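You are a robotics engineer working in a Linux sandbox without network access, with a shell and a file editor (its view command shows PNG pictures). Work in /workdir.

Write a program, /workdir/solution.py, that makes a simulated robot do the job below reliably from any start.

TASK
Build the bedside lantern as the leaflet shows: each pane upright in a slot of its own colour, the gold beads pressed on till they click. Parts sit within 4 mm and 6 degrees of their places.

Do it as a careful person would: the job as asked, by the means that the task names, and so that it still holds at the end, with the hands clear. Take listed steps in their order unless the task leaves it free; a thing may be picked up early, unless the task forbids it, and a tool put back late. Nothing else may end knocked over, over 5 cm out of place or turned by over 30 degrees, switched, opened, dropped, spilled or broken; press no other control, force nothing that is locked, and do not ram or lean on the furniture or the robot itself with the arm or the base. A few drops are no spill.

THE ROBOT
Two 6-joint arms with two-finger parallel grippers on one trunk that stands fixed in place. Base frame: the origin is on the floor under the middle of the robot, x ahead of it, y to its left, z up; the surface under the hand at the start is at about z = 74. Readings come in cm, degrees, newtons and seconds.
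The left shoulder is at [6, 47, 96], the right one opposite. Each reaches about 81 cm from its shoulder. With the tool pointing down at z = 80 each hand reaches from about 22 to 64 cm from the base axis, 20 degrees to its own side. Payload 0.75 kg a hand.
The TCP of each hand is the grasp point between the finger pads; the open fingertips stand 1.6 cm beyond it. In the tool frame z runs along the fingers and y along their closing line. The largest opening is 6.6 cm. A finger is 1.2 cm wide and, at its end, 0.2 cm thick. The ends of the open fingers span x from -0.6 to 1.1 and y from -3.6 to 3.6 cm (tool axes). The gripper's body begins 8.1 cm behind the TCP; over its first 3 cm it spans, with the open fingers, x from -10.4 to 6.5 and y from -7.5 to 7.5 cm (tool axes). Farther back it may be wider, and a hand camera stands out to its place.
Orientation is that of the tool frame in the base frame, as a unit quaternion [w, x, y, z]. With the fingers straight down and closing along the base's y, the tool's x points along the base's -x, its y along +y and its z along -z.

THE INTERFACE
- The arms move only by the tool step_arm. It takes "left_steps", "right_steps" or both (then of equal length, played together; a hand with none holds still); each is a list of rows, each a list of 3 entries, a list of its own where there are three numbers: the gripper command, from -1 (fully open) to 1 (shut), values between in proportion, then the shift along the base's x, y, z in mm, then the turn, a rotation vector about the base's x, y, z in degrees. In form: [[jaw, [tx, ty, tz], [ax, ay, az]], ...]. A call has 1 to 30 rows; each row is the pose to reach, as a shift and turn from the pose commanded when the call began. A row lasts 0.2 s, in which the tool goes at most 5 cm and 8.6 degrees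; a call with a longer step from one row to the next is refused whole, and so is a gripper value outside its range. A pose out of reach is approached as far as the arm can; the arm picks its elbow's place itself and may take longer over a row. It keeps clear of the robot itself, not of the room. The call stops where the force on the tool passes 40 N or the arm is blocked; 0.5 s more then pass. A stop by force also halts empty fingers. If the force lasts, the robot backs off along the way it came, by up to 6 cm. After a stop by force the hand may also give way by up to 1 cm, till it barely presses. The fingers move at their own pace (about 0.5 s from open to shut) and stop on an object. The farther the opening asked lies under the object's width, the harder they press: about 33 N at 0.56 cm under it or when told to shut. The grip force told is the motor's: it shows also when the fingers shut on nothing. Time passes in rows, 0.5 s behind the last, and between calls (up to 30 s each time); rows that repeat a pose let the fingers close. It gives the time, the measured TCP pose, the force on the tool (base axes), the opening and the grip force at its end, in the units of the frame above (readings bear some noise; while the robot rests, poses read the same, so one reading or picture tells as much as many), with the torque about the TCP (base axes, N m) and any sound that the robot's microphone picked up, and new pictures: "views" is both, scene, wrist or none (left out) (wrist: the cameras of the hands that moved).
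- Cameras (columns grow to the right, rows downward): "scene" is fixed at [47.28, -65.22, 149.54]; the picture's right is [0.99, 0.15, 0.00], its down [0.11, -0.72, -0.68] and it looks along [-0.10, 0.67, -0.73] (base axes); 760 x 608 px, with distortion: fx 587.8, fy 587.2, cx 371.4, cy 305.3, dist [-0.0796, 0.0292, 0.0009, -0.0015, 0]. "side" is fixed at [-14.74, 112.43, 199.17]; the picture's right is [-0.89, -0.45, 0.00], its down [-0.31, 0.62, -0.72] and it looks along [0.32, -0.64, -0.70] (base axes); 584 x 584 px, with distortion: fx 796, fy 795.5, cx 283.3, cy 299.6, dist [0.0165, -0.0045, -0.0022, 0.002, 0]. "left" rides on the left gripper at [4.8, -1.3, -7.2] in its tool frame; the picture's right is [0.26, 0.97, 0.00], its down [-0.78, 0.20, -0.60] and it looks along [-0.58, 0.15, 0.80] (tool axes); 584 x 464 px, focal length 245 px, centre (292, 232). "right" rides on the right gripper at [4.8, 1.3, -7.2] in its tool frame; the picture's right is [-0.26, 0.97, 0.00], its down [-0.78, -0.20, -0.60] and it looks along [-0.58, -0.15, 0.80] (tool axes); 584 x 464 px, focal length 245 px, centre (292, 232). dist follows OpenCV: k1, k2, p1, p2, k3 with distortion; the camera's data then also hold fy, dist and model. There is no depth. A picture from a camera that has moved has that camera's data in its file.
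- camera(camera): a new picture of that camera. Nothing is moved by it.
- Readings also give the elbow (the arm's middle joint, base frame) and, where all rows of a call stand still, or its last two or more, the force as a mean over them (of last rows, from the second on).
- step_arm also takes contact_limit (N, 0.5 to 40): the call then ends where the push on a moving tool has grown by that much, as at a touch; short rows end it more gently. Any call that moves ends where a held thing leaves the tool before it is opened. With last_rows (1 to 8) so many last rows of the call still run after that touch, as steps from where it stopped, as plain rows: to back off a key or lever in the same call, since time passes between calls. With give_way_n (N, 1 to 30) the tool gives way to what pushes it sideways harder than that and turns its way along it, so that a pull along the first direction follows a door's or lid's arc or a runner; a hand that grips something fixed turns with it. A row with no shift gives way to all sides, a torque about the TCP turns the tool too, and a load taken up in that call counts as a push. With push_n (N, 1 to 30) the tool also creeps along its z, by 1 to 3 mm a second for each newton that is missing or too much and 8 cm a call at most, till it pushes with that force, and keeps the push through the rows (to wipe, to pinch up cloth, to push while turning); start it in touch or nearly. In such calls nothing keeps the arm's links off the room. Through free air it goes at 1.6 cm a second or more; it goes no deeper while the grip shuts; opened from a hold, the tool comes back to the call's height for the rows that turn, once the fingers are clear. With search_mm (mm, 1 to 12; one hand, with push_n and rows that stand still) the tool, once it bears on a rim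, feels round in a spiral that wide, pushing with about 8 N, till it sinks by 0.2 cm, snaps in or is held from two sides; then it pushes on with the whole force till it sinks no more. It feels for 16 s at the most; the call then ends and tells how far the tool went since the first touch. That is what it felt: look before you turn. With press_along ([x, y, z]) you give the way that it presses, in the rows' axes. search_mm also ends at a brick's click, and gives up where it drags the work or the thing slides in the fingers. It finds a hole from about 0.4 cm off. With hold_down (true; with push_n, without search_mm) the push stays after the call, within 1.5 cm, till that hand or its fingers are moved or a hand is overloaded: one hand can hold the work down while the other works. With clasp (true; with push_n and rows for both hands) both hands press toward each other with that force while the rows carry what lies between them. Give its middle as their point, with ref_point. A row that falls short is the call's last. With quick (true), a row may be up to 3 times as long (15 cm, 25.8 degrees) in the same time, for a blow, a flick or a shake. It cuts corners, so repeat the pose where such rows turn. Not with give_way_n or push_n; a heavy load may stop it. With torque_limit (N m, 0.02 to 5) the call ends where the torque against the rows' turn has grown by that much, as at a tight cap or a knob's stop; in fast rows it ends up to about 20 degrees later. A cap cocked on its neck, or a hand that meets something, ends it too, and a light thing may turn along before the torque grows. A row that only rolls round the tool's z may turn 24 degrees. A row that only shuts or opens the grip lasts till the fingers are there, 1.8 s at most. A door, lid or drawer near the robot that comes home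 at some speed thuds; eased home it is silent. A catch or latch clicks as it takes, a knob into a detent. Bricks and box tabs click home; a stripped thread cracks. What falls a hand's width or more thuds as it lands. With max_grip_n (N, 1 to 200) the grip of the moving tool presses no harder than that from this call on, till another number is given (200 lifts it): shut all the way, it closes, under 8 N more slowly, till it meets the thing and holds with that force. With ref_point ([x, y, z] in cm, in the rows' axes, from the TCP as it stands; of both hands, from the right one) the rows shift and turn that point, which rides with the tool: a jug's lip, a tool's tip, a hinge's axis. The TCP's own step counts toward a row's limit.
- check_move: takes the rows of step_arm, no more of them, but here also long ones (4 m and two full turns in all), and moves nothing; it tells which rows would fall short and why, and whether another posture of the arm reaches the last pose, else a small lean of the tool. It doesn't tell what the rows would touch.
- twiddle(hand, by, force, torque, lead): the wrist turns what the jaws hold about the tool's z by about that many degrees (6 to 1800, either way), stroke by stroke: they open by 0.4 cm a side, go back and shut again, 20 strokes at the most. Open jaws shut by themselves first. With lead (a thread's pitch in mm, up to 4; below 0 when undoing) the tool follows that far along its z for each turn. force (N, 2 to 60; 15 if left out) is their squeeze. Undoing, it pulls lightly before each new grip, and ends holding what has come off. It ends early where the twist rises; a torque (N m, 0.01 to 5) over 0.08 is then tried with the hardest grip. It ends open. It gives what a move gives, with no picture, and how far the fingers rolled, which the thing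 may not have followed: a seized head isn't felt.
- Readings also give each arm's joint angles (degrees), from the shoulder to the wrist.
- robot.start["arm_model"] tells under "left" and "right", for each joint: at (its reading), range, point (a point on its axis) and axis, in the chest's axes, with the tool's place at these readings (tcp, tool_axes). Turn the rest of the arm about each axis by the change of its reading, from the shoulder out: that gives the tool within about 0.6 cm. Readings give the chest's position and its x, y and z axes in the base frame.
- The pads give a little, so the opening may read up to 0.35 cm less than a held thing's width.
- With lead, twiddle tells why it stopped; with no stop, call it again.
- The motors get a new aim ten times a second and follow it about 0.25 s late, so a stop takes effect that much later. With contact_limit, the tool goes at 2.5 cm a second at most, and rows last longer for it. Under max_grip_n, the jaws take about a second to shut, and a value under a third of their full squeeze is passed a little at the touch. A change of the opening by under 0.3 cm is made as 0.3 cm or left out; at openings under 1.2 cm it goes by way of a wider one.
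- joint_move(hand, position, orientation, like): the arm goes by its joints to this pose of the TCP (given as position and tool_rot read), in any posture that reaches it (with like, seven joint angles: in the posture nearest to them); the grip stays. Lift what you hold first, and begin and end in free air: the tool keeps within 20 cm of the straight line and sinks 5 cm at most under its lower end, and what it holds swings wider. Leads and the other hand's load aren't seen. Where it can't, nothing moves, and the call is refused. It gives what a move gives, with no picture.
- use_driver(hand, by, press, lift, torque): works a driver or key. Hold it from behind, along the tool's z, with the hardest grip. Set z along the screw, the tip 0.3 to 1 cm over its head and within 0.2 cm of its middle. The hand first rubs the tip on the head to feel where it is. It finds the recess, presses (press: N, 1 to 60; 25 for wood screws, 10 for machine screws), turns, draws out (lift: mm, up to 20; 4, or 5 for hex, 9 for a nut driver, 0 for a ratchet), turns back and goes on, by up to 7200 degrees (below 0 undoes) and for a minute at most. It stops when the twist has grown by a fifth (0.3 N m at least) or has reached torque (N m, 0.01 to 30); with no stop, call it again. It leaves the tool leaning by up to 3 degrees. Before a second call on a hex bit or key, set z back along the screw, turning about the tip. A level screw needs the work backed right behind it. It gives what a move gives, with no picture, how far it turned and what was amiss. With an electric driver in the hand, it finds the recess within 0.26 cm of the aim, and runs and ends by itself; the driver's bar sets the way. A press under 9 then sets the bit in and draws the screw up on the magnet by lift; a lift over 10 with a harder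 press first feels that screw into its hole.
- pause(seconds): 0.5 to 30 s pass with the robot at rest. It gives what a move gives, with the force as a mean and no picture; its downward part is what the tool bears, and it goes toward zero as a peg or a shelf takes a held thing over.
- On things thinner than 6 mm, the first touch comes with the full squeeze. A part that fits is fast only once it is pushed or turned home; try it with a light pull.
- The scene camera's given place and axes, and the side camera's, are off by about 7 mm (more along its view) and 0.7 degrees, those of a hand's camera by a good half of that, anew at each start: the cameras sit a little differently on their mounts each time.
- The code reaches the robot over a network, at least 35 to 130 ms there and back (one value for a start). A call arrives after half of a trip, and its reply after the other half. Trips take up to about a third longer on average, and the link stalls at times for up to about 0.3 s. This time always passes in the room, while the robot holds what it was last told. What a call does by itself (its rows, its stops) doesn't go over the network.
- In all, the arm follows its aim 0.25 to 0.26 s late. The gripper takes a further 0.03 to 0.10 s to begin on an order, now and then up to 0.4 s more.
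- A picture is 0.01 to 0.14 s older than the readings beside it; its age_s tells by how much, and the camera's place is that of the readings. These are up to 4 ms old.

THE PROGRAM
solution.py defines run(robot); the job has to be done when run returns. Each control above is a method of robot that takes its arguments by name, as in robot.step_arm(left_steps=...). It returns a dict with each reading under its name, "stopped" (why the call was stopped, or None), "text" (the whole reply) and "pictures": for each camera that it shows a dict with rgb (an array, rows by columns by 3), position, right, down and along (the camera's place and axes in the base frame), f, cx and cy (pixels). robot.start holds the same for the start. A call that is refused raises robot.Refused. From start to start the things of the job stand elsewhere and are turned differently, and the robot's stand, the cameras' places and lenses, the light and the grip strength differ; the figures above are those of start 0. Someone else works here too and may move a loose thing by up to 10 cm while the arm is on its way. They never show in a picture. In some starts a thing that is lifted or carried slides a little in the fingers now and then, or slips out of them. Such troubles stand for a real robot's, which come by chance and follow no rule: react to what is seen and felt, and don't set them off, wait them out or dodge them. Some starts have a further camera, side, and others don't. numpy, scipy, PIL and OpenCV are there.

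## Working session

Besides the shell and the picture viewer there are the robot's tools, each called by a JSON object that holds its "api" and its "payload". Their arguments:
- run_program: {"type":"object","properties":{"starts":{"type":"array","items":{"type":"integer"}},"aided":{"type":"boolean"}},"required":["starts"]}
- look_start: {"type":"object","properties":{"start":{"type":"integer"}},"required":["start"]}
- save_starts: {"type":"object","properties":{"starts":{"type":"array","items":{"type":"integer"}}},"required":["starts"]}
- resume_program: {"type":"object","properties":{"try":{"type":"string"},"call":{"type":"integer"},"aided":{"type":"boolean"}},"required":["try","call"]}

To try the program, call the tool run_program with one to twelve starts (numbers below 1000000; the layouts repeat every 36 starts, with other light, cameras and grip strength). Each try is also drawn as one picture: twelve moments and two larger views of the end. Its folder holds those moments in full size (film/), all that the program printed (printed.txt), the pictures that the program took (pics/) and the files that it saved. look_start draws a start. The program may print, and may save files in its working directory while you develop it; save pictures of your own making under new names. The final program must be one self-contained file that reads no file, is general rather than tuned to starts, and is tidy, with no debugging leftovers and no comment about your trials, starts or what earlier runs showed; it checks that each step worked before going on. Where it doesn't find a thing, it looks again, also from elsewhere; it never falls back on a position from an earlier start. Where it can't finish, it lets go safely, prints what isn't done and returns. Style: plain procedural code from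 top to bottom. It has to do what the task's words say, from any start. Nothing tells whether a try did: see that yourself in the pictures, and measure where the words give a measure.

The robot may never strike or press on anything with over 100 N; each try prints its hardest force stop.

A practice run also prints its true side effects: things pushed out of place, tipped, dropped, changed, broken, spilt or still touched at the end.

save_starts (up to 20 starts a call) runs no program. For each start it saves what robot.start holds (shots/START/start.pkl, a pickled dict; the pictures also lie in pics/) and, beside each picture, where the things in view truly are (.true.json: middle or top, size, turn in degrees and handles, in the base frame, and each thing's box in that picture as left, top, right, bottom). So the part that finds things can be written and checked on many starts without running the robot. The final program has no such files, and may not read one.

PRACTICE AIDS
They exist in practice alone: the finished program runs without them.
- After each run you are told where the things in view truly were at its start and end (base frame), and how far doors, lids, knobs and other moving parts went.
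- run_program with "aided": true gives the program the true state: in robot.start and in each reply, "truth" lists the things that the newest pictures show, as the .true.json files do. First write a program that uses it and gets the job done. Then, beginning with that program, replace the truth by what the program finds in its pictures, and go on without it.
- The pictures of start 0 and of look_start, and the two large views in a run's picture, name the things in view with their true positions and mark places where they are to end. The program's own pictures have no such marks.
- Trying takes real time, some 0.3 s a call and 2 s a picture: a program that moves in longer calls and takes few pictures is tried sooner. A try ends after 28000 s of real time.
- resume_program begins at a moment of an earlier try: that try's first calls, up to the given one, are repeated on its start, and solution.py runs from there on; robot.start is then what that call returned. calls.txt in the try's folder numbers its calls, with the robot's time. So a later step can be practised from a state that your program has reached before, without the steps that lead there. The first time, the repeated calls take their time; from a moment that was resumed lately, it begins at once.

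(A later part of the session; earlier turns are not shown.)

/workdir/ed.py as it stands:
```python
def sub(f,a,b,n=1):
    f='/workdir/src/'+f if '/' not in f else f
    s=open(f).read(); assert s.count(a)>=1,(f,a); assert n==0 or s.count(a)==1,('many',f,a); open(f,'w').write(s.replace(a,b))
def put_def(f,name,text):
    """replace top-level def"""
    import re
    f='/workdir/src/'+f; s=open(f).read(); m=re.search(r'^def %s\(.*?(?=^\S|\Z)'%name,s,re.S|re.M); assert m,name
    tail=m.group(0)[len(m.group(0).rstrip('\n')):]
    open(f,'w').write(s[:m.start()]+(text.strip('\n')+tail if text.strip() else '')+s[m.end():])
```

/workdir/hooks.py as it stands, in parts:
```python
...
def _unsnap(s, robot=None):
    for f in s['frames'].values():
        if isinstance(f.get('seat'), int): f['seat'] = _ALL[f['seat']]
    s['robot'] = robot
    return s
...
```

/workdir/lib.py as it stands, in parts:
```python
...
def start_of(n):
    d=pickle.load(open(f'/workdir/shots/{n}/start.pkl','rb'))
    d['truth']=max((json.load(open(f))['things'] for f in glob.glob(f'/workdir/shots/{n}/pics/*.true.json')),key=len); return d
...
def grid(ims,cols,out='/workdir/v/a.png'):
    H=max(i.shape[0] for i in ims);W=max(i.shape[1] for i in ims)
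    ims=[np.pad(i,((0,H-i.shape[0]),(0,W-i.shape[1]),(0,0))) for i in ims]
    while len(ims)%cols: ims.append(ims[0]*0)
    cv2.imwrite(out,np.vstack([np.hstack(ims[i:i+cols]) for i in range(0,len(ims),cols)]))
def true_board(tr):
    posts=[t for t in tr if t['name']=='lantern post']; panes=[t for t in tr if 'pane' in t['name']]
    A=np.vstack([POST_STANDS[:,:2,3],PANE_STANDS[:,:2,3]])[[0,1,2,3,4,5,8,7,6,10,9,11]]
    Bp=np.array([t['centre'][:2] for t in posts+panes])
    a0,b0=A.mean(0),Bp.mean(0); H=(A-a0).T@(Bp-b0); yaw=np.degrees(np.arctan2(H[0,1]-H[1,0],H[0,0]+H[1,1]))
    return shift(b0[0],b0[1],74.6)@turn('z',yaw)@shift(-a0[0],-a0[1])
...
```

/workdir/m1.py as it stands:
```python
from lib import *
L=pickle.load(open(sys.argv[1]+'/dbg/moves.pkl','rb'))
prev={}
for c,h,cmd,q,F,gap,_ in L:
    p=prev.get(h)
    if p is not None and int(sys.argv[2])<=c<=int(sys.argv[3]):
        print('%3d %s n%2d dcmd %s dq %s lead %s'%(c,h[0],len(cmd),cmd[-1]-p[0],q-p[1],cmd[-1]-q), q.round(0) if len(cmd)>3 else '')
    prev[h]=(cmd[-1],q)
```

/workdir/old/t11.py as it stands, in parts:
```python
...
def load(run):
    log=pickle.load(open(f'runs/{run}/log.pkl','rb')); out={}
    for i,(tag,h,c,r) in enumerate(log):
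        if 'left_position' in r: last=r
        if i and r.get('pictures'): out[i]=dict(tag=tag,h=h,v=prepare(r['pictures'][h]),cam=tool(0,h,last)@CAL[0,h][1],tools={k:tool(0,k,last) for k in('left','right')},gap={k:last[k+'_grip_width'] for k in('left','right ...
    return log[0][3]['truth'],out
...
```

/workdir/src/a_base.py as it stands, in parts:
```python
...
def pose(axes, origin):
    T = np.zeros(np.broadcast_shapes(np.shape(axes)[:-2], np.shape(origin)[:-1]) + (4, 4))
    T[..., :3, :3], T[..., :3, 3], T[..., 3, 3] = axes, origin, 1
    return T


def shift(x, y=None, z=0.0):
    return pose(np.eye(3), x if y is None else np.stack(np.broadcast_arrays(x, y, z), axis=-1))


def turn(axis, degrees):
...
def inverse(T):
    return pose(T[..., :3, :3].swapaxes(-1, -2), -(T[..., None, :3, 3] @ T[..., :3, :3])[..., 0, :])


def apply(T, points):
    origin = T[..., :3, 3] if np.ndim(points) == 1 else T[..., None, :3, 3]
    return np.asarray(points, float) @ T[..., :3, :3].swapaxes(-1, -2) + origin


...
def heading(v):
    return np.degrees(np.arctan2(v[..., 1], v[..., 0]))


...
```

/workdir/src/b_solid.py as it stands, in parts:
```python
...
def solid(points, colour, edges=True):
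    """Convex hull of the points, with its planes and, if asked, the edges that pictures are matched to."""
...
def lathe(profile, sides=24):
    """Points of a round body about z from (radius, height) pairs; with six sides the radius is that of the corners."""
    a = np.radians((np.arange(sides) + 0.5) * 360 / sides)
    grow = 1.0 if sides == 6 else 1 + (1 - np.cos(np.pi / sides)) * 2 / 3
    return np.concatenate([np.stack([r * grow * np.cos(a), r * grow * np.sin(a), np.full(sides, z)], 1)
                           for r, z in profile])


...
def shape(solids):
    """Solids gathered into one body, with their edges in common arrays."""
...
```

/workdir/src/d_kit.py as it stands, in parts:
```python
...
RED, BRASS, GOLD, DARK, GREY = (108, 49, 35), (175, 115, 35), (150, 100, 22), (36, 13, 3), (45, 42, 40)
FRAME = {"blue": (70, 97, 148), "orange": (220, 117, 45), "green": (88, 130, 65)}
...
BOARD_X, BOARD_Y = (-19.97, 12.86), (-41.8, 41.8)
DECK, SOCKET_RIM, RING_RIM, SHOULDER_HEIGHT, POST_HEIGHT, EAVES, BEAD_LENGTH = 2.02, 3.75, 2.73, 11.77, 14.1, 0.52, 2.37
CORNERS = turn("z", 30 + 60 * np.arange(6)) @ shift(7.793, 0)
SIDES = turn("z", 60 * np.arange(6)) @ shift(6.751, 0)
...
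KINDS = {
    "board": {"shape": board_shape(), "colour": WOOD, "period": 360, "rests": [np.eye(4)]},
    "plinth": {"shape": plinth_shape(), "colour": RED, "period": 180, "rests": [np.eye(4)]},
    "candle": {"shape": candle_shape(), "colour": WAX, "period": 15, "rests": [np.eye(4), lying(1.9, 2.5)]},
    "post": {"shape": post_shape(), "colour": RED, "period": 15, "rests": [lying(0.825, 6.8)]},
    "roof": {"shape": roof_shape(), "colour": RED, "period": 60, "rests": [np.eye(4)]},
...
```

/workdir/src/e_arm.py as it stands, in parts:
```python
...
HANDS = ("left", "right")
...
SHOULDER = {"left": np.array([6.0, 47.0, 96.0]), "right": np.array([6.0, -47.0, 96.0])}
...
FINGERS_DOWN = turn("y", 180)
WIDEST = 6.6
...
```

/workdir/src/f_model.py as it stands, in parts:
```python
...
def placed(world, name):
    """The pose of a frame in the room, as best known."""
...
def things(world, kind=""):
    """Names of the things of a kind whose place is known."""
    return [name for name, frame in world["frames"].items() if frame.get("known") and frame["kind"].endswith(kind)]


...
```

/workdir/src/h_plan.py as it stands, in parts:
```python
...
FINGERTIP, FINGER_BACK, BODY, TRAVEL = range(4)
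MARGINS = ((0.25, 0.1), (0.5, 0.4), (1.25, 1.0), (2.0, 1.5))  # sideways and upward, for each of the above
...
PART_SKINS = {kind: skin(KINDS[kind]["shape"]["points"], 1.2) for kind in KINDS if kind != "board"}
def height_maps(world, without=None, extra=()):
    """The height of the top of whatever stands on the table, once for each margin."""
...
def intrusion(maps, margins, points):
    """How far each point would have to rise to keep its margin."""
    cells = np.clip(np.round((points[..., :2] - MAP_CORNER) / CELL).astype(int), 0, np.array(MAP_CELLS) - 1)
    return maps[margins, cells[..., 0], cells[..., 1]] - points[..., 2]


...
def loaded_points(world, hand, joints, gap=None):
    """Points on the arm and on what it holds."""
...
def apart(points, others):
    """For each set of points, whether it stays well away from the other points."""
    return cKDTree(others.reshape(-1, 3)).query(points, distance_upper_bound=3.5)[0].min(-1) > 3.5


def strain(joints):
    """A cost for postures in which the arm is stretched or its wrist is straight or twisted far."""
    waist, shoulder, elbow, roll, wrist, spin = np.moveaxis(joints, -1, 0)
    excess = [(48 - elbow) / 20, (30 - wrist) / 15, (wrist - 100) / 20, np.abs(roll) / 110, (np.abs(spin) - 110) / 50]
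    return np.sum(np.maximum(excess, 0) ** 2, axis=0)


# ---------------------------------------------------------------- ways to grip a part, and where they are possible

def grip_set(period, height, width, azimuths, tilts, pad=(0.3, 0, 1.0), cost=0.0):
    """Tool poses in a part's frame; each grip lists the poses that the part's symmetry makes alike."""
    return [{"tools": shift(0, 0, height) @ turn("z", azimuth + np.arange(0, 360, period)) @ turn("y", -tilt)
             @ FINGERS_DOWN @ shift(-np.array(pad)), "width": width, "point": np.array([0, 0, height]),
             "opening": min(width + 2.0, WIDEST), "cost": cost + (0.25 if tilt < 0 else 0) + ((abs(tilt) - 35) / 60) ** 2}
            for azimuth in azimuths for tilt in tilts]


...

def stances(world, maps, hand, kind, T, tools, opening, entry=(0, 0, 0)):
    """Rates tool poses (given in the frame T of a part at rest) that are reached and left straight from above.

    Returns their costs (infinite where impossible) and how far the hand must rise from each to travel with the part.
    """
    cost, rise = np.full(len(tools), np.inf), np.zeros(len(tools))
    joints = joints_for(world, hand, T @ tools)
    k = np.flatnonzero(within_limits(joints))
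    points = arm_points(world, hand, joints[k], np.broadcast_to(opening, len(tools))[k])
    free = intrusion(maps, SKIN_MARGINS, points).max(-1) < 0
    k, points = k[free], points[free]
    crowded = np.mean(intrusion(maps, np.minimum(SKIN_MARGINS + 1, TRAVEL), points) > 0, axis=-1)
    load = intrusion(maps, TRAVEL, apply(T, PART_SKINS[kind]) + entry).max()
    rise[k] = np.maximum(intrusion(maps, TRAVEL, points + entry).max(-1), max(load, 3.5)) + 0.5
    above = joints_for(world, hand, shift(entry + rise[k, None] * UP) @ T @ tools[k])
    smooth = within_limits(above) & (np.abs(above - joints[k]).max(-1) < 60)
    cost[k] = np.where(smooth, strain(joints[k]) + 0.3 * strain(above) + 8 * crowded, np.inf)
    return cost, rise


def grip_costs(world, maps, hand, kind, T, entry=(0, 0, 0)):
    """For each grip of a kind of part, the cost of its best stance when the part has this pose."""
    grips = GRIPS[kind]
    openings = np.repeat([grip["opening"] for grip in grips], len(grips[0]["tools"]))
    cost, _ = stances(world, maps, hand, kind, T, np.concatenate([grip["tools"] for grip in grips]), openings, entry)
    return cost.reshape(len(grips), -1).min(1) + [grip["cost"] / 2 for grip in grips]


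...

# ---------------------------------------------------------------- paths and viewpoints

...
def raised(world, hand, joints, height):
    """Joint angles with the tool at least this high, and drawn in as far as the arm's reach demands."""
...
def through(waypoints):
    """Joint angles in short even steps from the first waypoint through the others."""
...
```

View /workdir/v/a.png

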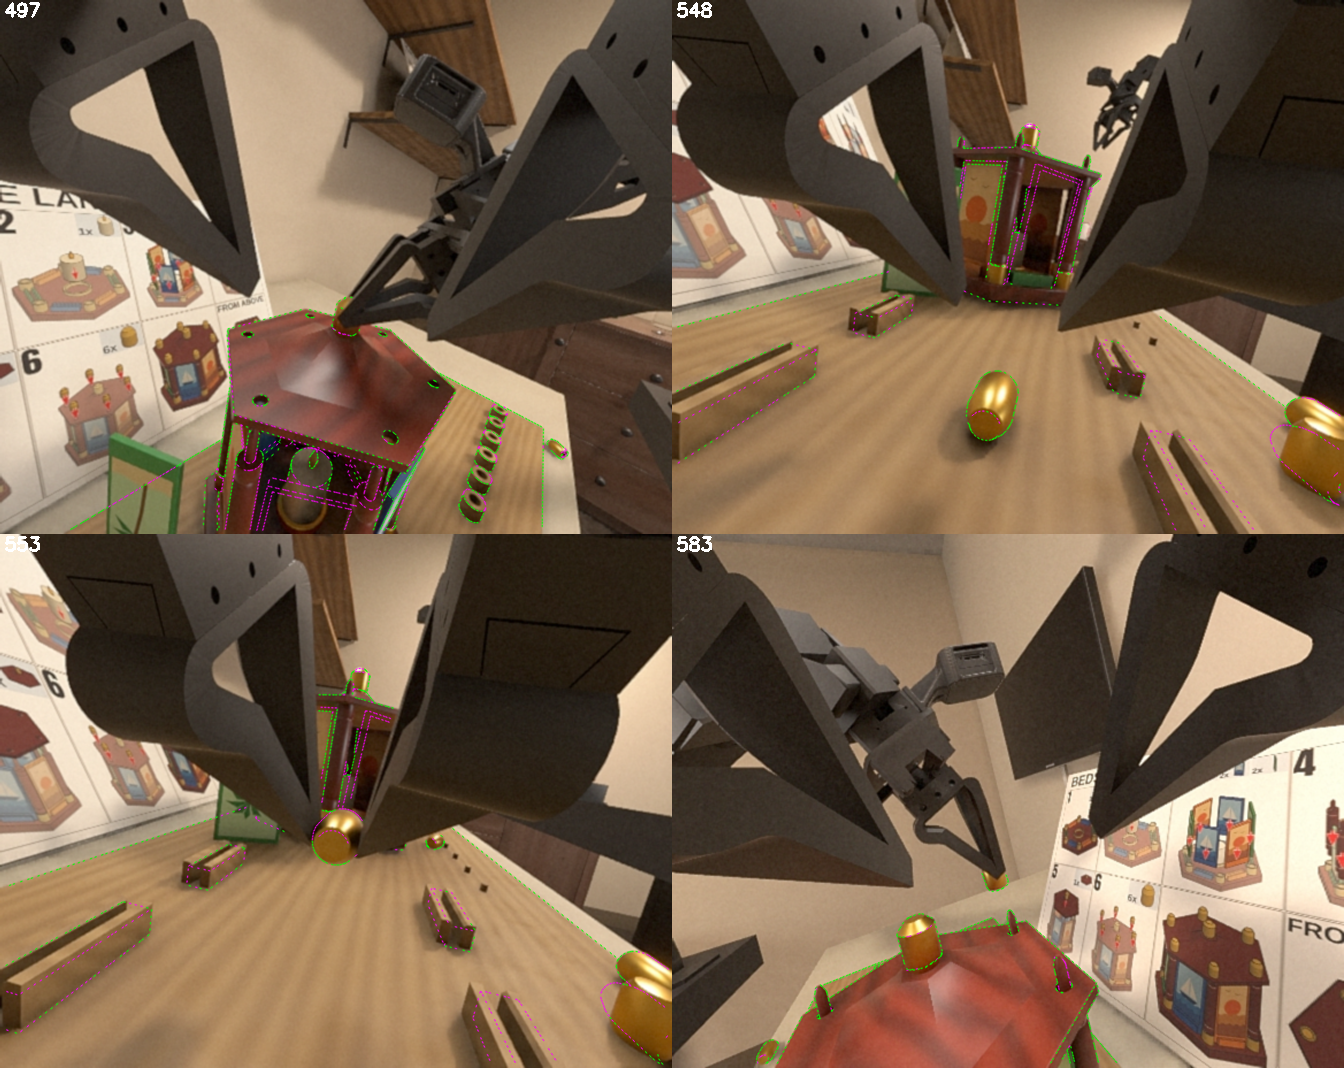

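```bash
cd /workdir && export OMP_NUM_THREADS=1 OPENBLAS_NUM_THREADS=1 && python3 m1.py runs/016_start0 575 608 | cut -c1-200; cat > m5.py <<'E'
from vl import *
import lib
w=lib._unsnap(pickle.load(open('runs/016_start0/dbg/step0608.pkl','rb')))
maps=height_maps(w)
for h in HANDS:
    q=w[h]['joints']; print(h,q,placed(w,h)[:3,3],w[h]['holds'],intrusion(maps,TRAVEL,loaded_points(w,h,q)).max())
    for H in (0,94,100,106): 
        r=raised(w,h,q,H); print(H,r,intrusion(maps,TRAVEL,loaded_points(w,h,through([q,r]))).max(-1))
print(apart(loaded_points(w,'left',w['left']['joints']),loaded_points(w,'right',w['right']['joints'])))
w=lib._unsnap(pickle.load(open('runs/016_start0/dbg/step0583.pkl','rb')))
print(w['left']['joints'],placed(w,'bead 1'),placed(w,'left'))
E
python3 m5.py
```

```text
575 l n 2 dcmd [ 0.  0.  0. -0. -0.  0.] dq [ 0.09  0.07 -0.08 -0.15  0.14  0.45] lead [ 0.1  -0.45  0.24  0.09 -0.09 -0.28] 
576 l n 5 dcmd [-0.05 -8.47 -1.52  4.29  6.   -6.16] dq [-0.01 -7.1  -0.37  4.26  5.57 -6.14] lead [ 0.05 -1.81 -0.91  0.12  0.34 -0.31] [-32.  25. 108. -36.  50. 114.]
578 l n30 dcmd [ -12.67   24.09  -77.29   57.85   28.32 -157.72] dq [ -12.54   22.47  -76.83   57.78   28.54 -157.96] lead [-0.08 -0.19 -1.37  0.19  0.11 -0.06] [-45.  48.  32.  21.  78. -44.]
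579 l n 2 dcmd [ 0.51  7.85 -6.83 -0.22 -1.43 -0.13] dq [ 0.23  7.51 -6.18 -0.08 -1.26 -0.15] lead [ 0.21  0.16 -2.02  0.05 -0.06 -0.04] 
580 r n15 dcmd [ 11.24  56.21 -49.6   55.26 -14.73 -68.08] dq [ 11.    55.49 -48.74  54.33 -14.05 -67.39] lead [ 0.07 -0.31 -0.89  0.88 -0.55 -0.68] [ 26.  38.  61.  54.  56. -67.]
581 r n 2 dcmd [ 0. -0.  0.  0. -0. -0.] dq [-0.01  0.14 -0.14  0.34 -0.19 -0.13] lead [ 0.08 -0.45 -0.74  0.54 -0.36 -0.56] 
584 l n30 dcmd [ 10.32 -34.83  80.95 -51.06 -21.48 148.43] dq [ 10.42 -34.56  78.89 -50.73 -21.19 148.35] lead [ 0.11 -0.12  0.04 -0.29 -0.34  0.04] [-34.  21. 104. -29.  56. 104.]
585 l n 2 dcmd [ 0.04  4.78  4.29 -2.26 -8.06  4.85] dq [-0.07  4.93  4.05 -2.27 -8.1   4.64] lead [ 0.21 -0.27  0.27 -0.28 -0.31  0.26] 
588 l n 3 dcmd [ 0.1   3.74  0.04 -1.59 -2.91  2.57] dq [ 0.04  3.64  0.45 -1.64 -3.34  2.5 ] lead [ 0.28 -0.16 -0.13 -0.23  0.13  0.32] 
589 l n 2 dcmd [ 0.    1.13 -0.23 -0.67 -0.97  0.94] dq [ 0.02  1.24  0.06 -0.3  -0.57  0.52] lead [ 0.26 -0.27 -0.42 -0.6  -0.27  0.74] 
591 l n 3 dcmd [-0.44  0.74 -0.33  0.3  -1.06 -0.25] dq [-0.    0.8  -0.22 -0.08 -1.08  0.27] lead [-0.18 -0.33 -0.53 -0.21 -0.25  0.22] 
592 l n 2 dcmd [-0.08 -0.1   0.56  0.36 -0.03  0.04] dq [-0.01 -0.07  0.11 -0.2  -0.38  0.48] lead [-0.24 -0.36 -0.08  0.35  0.1  -0.22] 
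593 l n 2 dcmd [ 0. -0.  0. -0.  0.  0.] dq [-0.13  0.08 -0.12  0.55  0.18 -0.18] lead [-0.12 -0.44  0.05 -0.2  -0.08 -0.04] 
594 l n 2 dcmd [0. 0. 0. 0. 0. 0.] dq [-0.06 -0.01  0.   -0.   -0.17  0.03] lead [-0.06 -0.43  0.04 -0.2   0.09 -0.07] 
595 l n 4 dcmd [-0.02 -7.04 -1.32  3.47  5.09 -4.53] dq [-0.   -5.59 -0.64  3.15  5.1  -4.4 ] lead [-0.08 -1.88 -0.63  0.12  0.08 -0.21] [-34.  26. 108. -30.  47. 108.]
597 l n 2 dcmd [ 0. -0.  0. -0.  0. -0.] dq [ 0.01 -0.1  -0.    0.05  0.09 -0.06] lead [-0.1  -1.78 -0.63  0.07 -0.01 -0.15] 
598 l n24 dcmd [-25.21  20.51 -27.99  59.02  40.1  -70.83] dq [-25.23  18.95 -28.5   59.03  40.1  -70.96] lead [-0.08 -0.22 -0.12  0.07 -0.02 -0.01] [-60.  45.  79.  29.  88.  37.]
599 l n 2 dcmd [ 0.    1.17 -0.61  0.37 -1.06 -0.58] dq [ 0.04  1.32  0.03  0.27 -1.04 -0.57] lead [-0.12 -0.37 -0.75  0.16 -0.04 -0.03] 
601 l n 4 dcmd [-0.21  5.82 -1.91  0.86 -2.38 -2.31] dq [-0.21  5.76 -1.93  0.76 -2.31 -2.22] lead [-0.11 -0.31 -0.73  0.25 -0.1  -0.12] [-60.  52.  77.  30.  84.  34.]
603 l n 3 dcmd [ 0.25  0.38 -0.13 -0.   -0.   -0.  ] dq [ 0.01  0.53 -0.16  0.13 -0.23 -0.04] lead [ 0.13 -0.47 -0.71  0.12  0.13 -0.08] 
604 l n 2 dcmd [ 0. -0.  0.  0.  0. -0.] dq [-0.01  0.   -0.03 -0.    0.02  0.01] lead [ 0.13 -0.47 -0.68  0.12  0.1  -0.09] 
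605 l n 5 dcmd [-0.04 -8.    1.58 -0.36  4.73  2.79] dq [-0.03 -6.62  1.26  0.01  4.11  2.19] lead [ 0.12 -1.85 -0.37 -0.25  0.72  0.51] [-60.  46.  79.  30.  88.  37.]
607 r n16 dcmd [-11.25 -56.21  49.6  -55.05  14.98  67.97] dq [-11.23 -55.68  48.99 -54.12  14.36  66.7 ] lead [ 0.06 -0.98 -0.13 -0.39  0.26  0.72] [ 15. -18. 110.   1.  70.  -1.]
left [-59.69  45.71  78.53  29.97  88.3   36.64] [35.41 16.83 81.47] bead 1 -3.6464021930888038
0 [-59.69  45.75  78.49  29.97  88.28  36.62] [-3.62]
94 [-59.72  34.37  73.15  30.94 102.82  44.95] [  2.65   0.14  -2.37  -4.89 -16.18]
100 [-59.73  31.47  66.38  32.57 111.11  50.19] [  2.54  -0.1   -2.76  -5.42  -8.09 -10.75 -18.14]
106 [-59.75  30.86  55.93  29.97  88.3   36.64] [ 2.55  1.59 -1.24 -4.17 -6.12 -4.33 -5.56 -7.75 -9.67]
right [ 14.92 -17.97 110.13   0.42  69.7   -0.76] [ 37.45 -38.81 106.44] None -18.37664210290363
0 [ 14.93 -17.97 110.13   0.42  69.7   -0.76] [-18.38]
94 [ 14.93 -17.97 110.13   0.42  69.7   -0.76] [-18.38]
100 [ 14.93 -17.97 110.13   0.42  69.7   -0.76] [-18.38]
106 [ 14.93 -17.97 110.13   0.42  69.7   -0.76] [-18.38]
True
[-44.5   55.43  25.48  21.35  76.67 -44.13] [[-1.   -0.   -0.1  57.68]
 [ 0.   -1.   -0.01  6.74]
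 [-0.1  -0.01  1.   92.97]
 [ 0.    0.    0.    1.  ]] [[-0.87  0.    0.49 57.44]
 [ 0.    1.    0.    6.72]
 [-0.49  0.   -0.87 95.56]
 [ 0.    0.    0.    1.  ]]
```

```bash
cd /workdir && export OMP_NUM_THREADS=1 OPENBLAS_NUM_THREADS=1 && cat > m6.py <<'E'
from lib import *
for n in range(36):
    d=start_of(n); B=true_board(d['truth']); o='%2d board %s yaw %3.0f'%(n,B[:2,3].round(1),heading(B[:3,0]))
    for k in ('plinth','candle','roof'):
        t=[t for t in d['truth'] if k in t['name']]
        if t: p=np.array(t[0]['centre']); o+=' | %s %s L%.0f R%.0f'%(k[0],apply(inverse(B),p)[:2].round(0),*[np.linalg.norm((p-SHOULDER[h])[:2]) for h in HANDS])
    print(o)
grid([cv2.resize(start_of(n)['pictures']['scene']['rgb'][...,::-1],None,fx=.62,fy=.62) for n in (26,35,16,7,12,23)],3)
E
python3 m6.py
```

```text
 0 board [51.5  3. ] yaw   0 | p [-0. -0.] L63 R68 | c [  4. -15.] L77 R61 | r [  5. -32.] L91 R54
 1 board [51.   3.6] yaw  -1 | p [-0. -0.] L63 R68 | c [  4. -19.] L79 R58 | r [  5. -33.] L92 R52
 2 board [56.3  4.6] yaw  -1 | p [0. 0.] L66 R72 | c [ 10. -15.] L83 R70 | r [  4. -36.] L95 R56
 3 board [51.5  3. ] yaw   0 | p [-0. -0.] L63 R68 | c [  8. -17.] L81 R63 | r [  5. -38.] L96 R52
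 4 board [46.5 -2. ] yaw   0 | p [-0. -0.] L64 R61 | c [ 10. -17.] L83 R58 | r [  5. -33.] L93 R47
 5 board [51.5  3. ] yaw   0 | p [-0. -0.] L63 R68 | c [ 11. -16.] L82 R66 | r [  4. -34.] L92 R52
 6 board [45.2 13.4] yaw   1 | p [-0.  0.] L52 R72 | c [ 12. -18.] L72 R67 | r [  4. -36.] L82 R50
 7 board [56.5 -2. ] yaw   0 | p [ 0. -0.] L70 R68 | c [  2. -15.] L83 R61 | r [  2. -33.] L97 R54
 8 board [46.6  9.6] yaw  -1 | p [-3. -0.] L54 R68 | c [  7. -15.] L71 R63 | r [  8. -35.] L87 R53
 9 board [46.3 -2. ] yaw   1 | p [ 0. -0.] L64 R60 | c [  5. -15.] L79 R55 | r [  2. -36.] L95 R44
10 board [51.5 -7. ] yaw   0 | p [-0. -0.] L71 R61 | c [  8. -14.] L87 R59 | r [  0. -37.] L101 R46
11 board [51.5  8. ] yaw   0 | p [-0.  0.] L60 R71 | c [  2. -15.] L71 R62 | r [  2. -33.] L86 R52
12 board [51.5 -7. ] yaw   0 | p [-0. -0.] L71 R61 | c [  5. -14.] L85 R57 | r [  5. -34.] L101 R51
13 board [51.5  8. ] yaw   0 | p [-0.  0.] L60 R71 | c [  8. -14.] L76 R67 | r [  4. -38.] L91 R52
14 board [46.5  3. ] yaw   0 | p [-0. -0.] L60 R64 | c [  3. -14.] L72 R57 | r [  4. -34.] L90 R48
15 board [56.5  3. ] yaw   0 | p [ 0. -0.] L67 R71 | c [  7. -21.] L87 R65 | r [  7. -38.] L100 R59
16 board [56.2  4.4] yaw  -1 | p [1. 4.] L64 R75 | c [  5. -10.] L76 R69 | r [  1. -33.] L91 R54
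17 board [46.5  8. ] yaw   0 | p [-0.  0.] L56 R68 | c [  6. -16.] L72 R61 | r [  3. -35.] L86 R48
18 board [45.8 -1.1] yaw  -2 | p [0. 0.] L62 R61 | c [  7. -19.] L82 R53 | r [  5. -39.] L97 R44
19 board [50.8  9.6] yaw  -0 | p [ 0. -0.] L58 R72 | c [  4. -16.] L72 R63 | r [  0. -31.] L82 R52
20 board [45.7  3.6] yaw   0 | p [0. 0.] L59 R64 | c [  9. -14.] L75 R61 | r [  3. -35.] L89 R45
21 board [55.4 -5.7] yaw   1 | p [-0. -0.] L72 R64 | c [  4. -20.] L90 R58 | r [  8. -38.] L107 R58
22 board [51.5 -2. ] yaw   0 | p [-2.  3.] L64 R65 | c [  9. -12.] L82 R64 | r [  7. -35.] L99 R54
23 board [56.   8.3] yaw  -0 | p [ 0. -0.] L63 R75 | c [  8. -15.] L79 R71 | r [  0. -39.] L92 R53
24 board [56.5  8. ] yaw   0 | p [0. 0.] L64 R75 | c [  7. -15.] L79 R70 | r [  5. -34.] L92 R60
25 board [51.5 -7. ] yaw   0 | p [-0. -0.] L71 R61 | c [  8. -14.] L87 R59 | r [ -0. -29.] L94 R47
26 board [61.3 -5.8] yaw  -1 | p [ 1. -2.] L78 R69 | c [ 11. -14.] L94 R71 | r [  4. -33.] L104 R59
27 board [55.8  7.8] yaw  -1 | p [-1.  1.] L62 R75 | c [  9. -17.] L81 R70 | r [ -1. -33.] L87 R53
28 board [55.6  9.5] yaw   1 | p [0. 0.] L62 R75 | c [  8. -14.] L78 R72 | r [  5. -33.] L89 R60
29 board [46.5  3. ] yaw   0 | p [-0. -0.] L60 R64 | c [  7. -15.] L76 R59 | r [  2. -30.] L85 R47
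30 board [56.5  8. ] yaw   0 | p [0. 0.] L64 R75 | c [  5. -19.] L80 R66 | r [  6. -35.] L93 R59
31 board [46.5  8. ] yaw   0 | p [-0.  0.] L56 R68 | c [  2. -14.] L68 R59 | r [ -0. -32.] L82 R46
32 board [55.   3.9] yaw  -1 | p [ 0. -0.] L65 R71 | c [ 11. -14.] L83 R70 | r [  9. -37.] L99 R59
33 board [51.5  3. ] yaw   0 | p [-0. -0.] L63 R68 | c [  2. -15.] L76 R59 | r [  2. -32.] L89 R50
34 board [56.5  3. ] yaw   0 | p [ 0. -0.] L67 R71 | c [  8. -15.] L83 R68 | r [  7. -32.] L96 R60
35 board [61.5 -7. ] yaw   0 | p [0. 0.] L77 R68 | c [ 11. -20.] L99 R70 | r [  2. -39.] L109 R57
```

View /workdir/v/a.png

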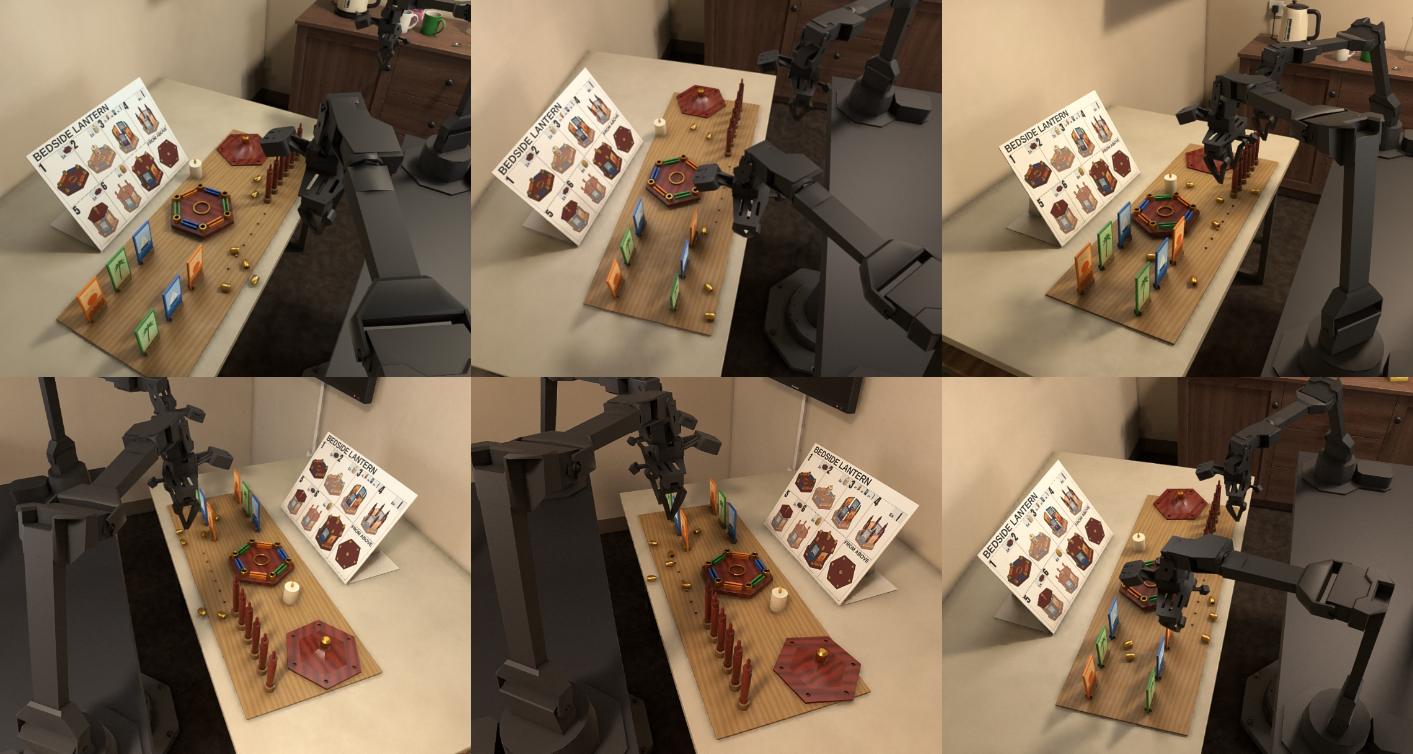

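```bash
cd /workdir && export OMP_NUM_THREADS=1 OPENBLAS_NUM_THREADS=1 && cp -r src old/src_v1 && python3 - <<'E'
from ed import *
f='h_plan.py'
put_def(f,'strain','''
def strain(joints):
    """A cost for postures in which the arm is stretched or its wrist is straight or twisted far."""
    waist, shoulder, elbow, roll, wrist, spin = np.moveaxis(joints, -1, 0)
    excess = [(54 - elbow) / 16, (30 - wrist) / 15, (wrist - 100) / 20, np.abs(roll) / 110, (np.abs(spin) - 110) / 50]
    return np.sum(np.maximum(excess, 0) ** 2, axis=0)
''')
s=open('src/'+f).read()
a=s.index('def grip_set'); b=s.index('def stances')
s=s[:a]+'''def grip_set(period, height, width, azimuths, tilts, reach=1.0, cost=0.0):
    """Tool poses in a part's frame; each grip lists the poses that the part's symmetry makes alike.

    A tilt is the angle of the fingers to the part's axis; reach says how near to their tips they hold it.
    """
    return [{"tools": shift(0, 0, height) @ turn("z", azimuth + np.arange(0, 360, period)) @ turn("y", -tilt)
             @ FINGERS_DOWN @ shift(-0.3, 0, -reach), "width": width, "point": np.array([0, 0, height]),
             "opening": min(width + 1.8, WIDEST), "cost": cost + (0.25 if tilt < 0 else 0) + ((abs(tilt) - 35) / 60) ** 2}
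            for azimuth in azimuths for tilt in tilts]


TILTS = (-60, -45, -30, -15, 0, 15, 30, 45, 52, 60, 68)
STEEP = (-120, -90, -75, 75, 90, 105, 120, 135)
GRIPS = {
    "candle": grip_set(15, 3.8, 3.79, [0], TILTS + STEEP),
    "post": grip_set(15, 12.95, 0.67, [0], TILTS + STEEP),
    "roof": grip_set(60, 4.4, 2.17, [0, 15, 30, 45], TILTS[1:]),
    "bead": grip_set(15, 1.2, 1.75, [0], TILTS + STEEP, reach=1.25),
    **{colour + " pane": grip_set(180, 10.3, 0.52, [90], TILTS) + grip_set(180, 10.3, 5.63, [0], TILTS, cost=0.3)
       for colour in FRAME}}


'''+s[b:]
a=s.index('def grip_costs'); b=s.index('# ---------------------------------------------------------------- paths')
s=s[:a]+'''def grip_costs(world, maps, kind, T, entry=(0, 0, 0)):
    """For each hand and each grip of a kind of part, the cost of the best stance when the part has this pose."""
    grips = GRIPS[kind]
    tools = np.concatenate([grip["tools"] for grip in grips])
    openings = np.repeat([grip["opening"] for grip in grips], len(grips[0]["tools"]))
    costs = np.array([stances(world, maps, hand, kind, T, tools, openings, entry)[0] for hand in HANDS])
    return costs.reshape(2, len(grips), -1).min(2) + [grip["cost"] / 2 for grip in grips]


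# ---------------------------------------------------------------- seats: the places where parts are put

def seat(parent, T, depth=0.0, slack=0.3, entry=(0, 0, 0), toll=3.0):
    """depth: how far a part goes in; slack: how well to aim; entry: the side to come from; toll: the cost of a stay."""
    return {"parent": parent, "pose": T, "depth": depth, "slack": slack, "entry": np.array(entry, float), "toll": toll}


RING = seat("plinth", shift(0, 0, DECK), RING_RIM - DECK, 0.1)
SLOTS = [seat("plinth", T @ shift(0, 0, DECK), SOCKET_RIM - DECK, 0.1) for T in SIDES]
SOCKETS = [seat("plinth", T @ shift(0, 0, DECK), SOCKET_RIM - DECK, 0.12, 1.2 * T[:3, 0]) for T in CORNERS]
TOP = seat("plinth", shift(0, 0, DECK + SHOULDER_HEIGHT), POST_HEIGHT - SHOULDER_HEIGHT, 0.13)
PINS = [seat("plinth", TOP["pose"] @ T @ shift(0, 0, EAVES), TOP["depth"] - EAVES, 0.12) for T in CORNERS]
LANTERN = shape([solid(lathe([(9.75, 0), (9.75, DECK + POST_HEIGHT + 1)], 6), RED)])


def seat_pose(world, place):
    return placed(world, place["parent"]) @ place["pose"]


def seat_entry(world, place):
    return placed(world, place["parent"])[:3, :3] @ place["entry"]


def seat_costs(world, maps, kind, place):
    return grip_costs(world, maps, kind, seat_pose(world, place), seat_entry(world, place))


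def occupant(world, place):
    return next((name for name in things(world) if world["frames"][name].get("seat") is place), None)


def spare_places(world, maps, kind):
    """Places where a part may be put down on its way, to be taken again by another grip or the other hand."""
    holes = {"post": SOCKETS, "pane": SLOTS, "bead": PINS if occupant(world, TOP) else []}.get(kind.split()[-1], [])
    places, board = [place for place in holes if occupant(world, place) is None], placed(world, "board")
    spots = shift(*np.reshape(np.meshgrid(np.arange(-17.5, 10, 1.5), np.arange(-36, 37, 1.5)), (2, -1)))
    for rest in KINDS[kind]["rests"]:
        radius = np.linalg.norm(apply(rest, PART_SKINS[kind])[:, :2], axis=1).max()
        disc = np.vstack([lathe([(r, MARGINS[TRAVEL][1] + 0.3)], 16) for r in np.linspace(0, radius + 0.5, 6)])
        free = spots[intrusion(maps, TRAVEL, apply(board @ spots, disc)).max(-1) < 0]
        free = free[(free[:, 0, 3] > BOARD_X[0] + radius) & (np.abs(free[:, 1, 3]) > 12 * (kind == "bead"))]
        far = np.array([np.linalg.norm((board @ free)[:, :2, 3] - SHOULDER[hand][:2], axis=1) for hand in HANDS])
        for k in {*np.abs(far - 44).argmin(1), far.max(0).argmin()} if len(free) else ():
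            if rest[2, 2] > 0.5:
                places.append(seat("board", free[k] @ rest))
            else:
                places += [seat("board", free[k] @ turn("z", yaw) @ rest, toll=6.0) for yaw in range(0, 360, 45)]
    return places


def next_leg(world, maps, name, start, finish, spares, direct=True):
    """The first leg of the cheapest way from the start's grips to the finish's, by way of up to two spare places.

    Returns the cost of the whole way, the hand, the grip, and the spare place where the leg ends, if any.
    """
    kind = world["frames"][name]["kind"]
    ends, rest = [finish], [0 if direct else np.inf]
    if spares:
        between = np.array([seat_costs(world, maps, kind, spare) for spare in spares])
        tolls = np.array([spare["toll"] for spare in spares])
        onward = tolls + (between + finish).min((1, 2))
        ends += list(between)
        rest += list(np.minimum(onward, tolls + ((between[:, None] + between).min((2, 3)) + onward).min(1)))
    costs = start + np.array(ends) + np.array(rest)[:, None, None]
    end, hand, grip = np.unravel_index(costs.argmin(), costs.shape)
    return costs.min(), HANDS[hand], GRIPS[kind][grip], ([None] + spares)[end]


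'''+s[b:]
open('src/'+f,'w').write(s)
E
sed -n '/^def stances/,/^def grip_costs/p' src/h_plan.py | head -5
```

```text
def stances(world, maps, hand, kind, T, tools, opening, entry=(0, 0, 0)):
    """Rates tool poses (given in the frame T of a part at rest) that are reached and left straight from above.

    Returns their costs (infinite where impossible) and how far the hand must rise from each to travel with the part.
    """
```

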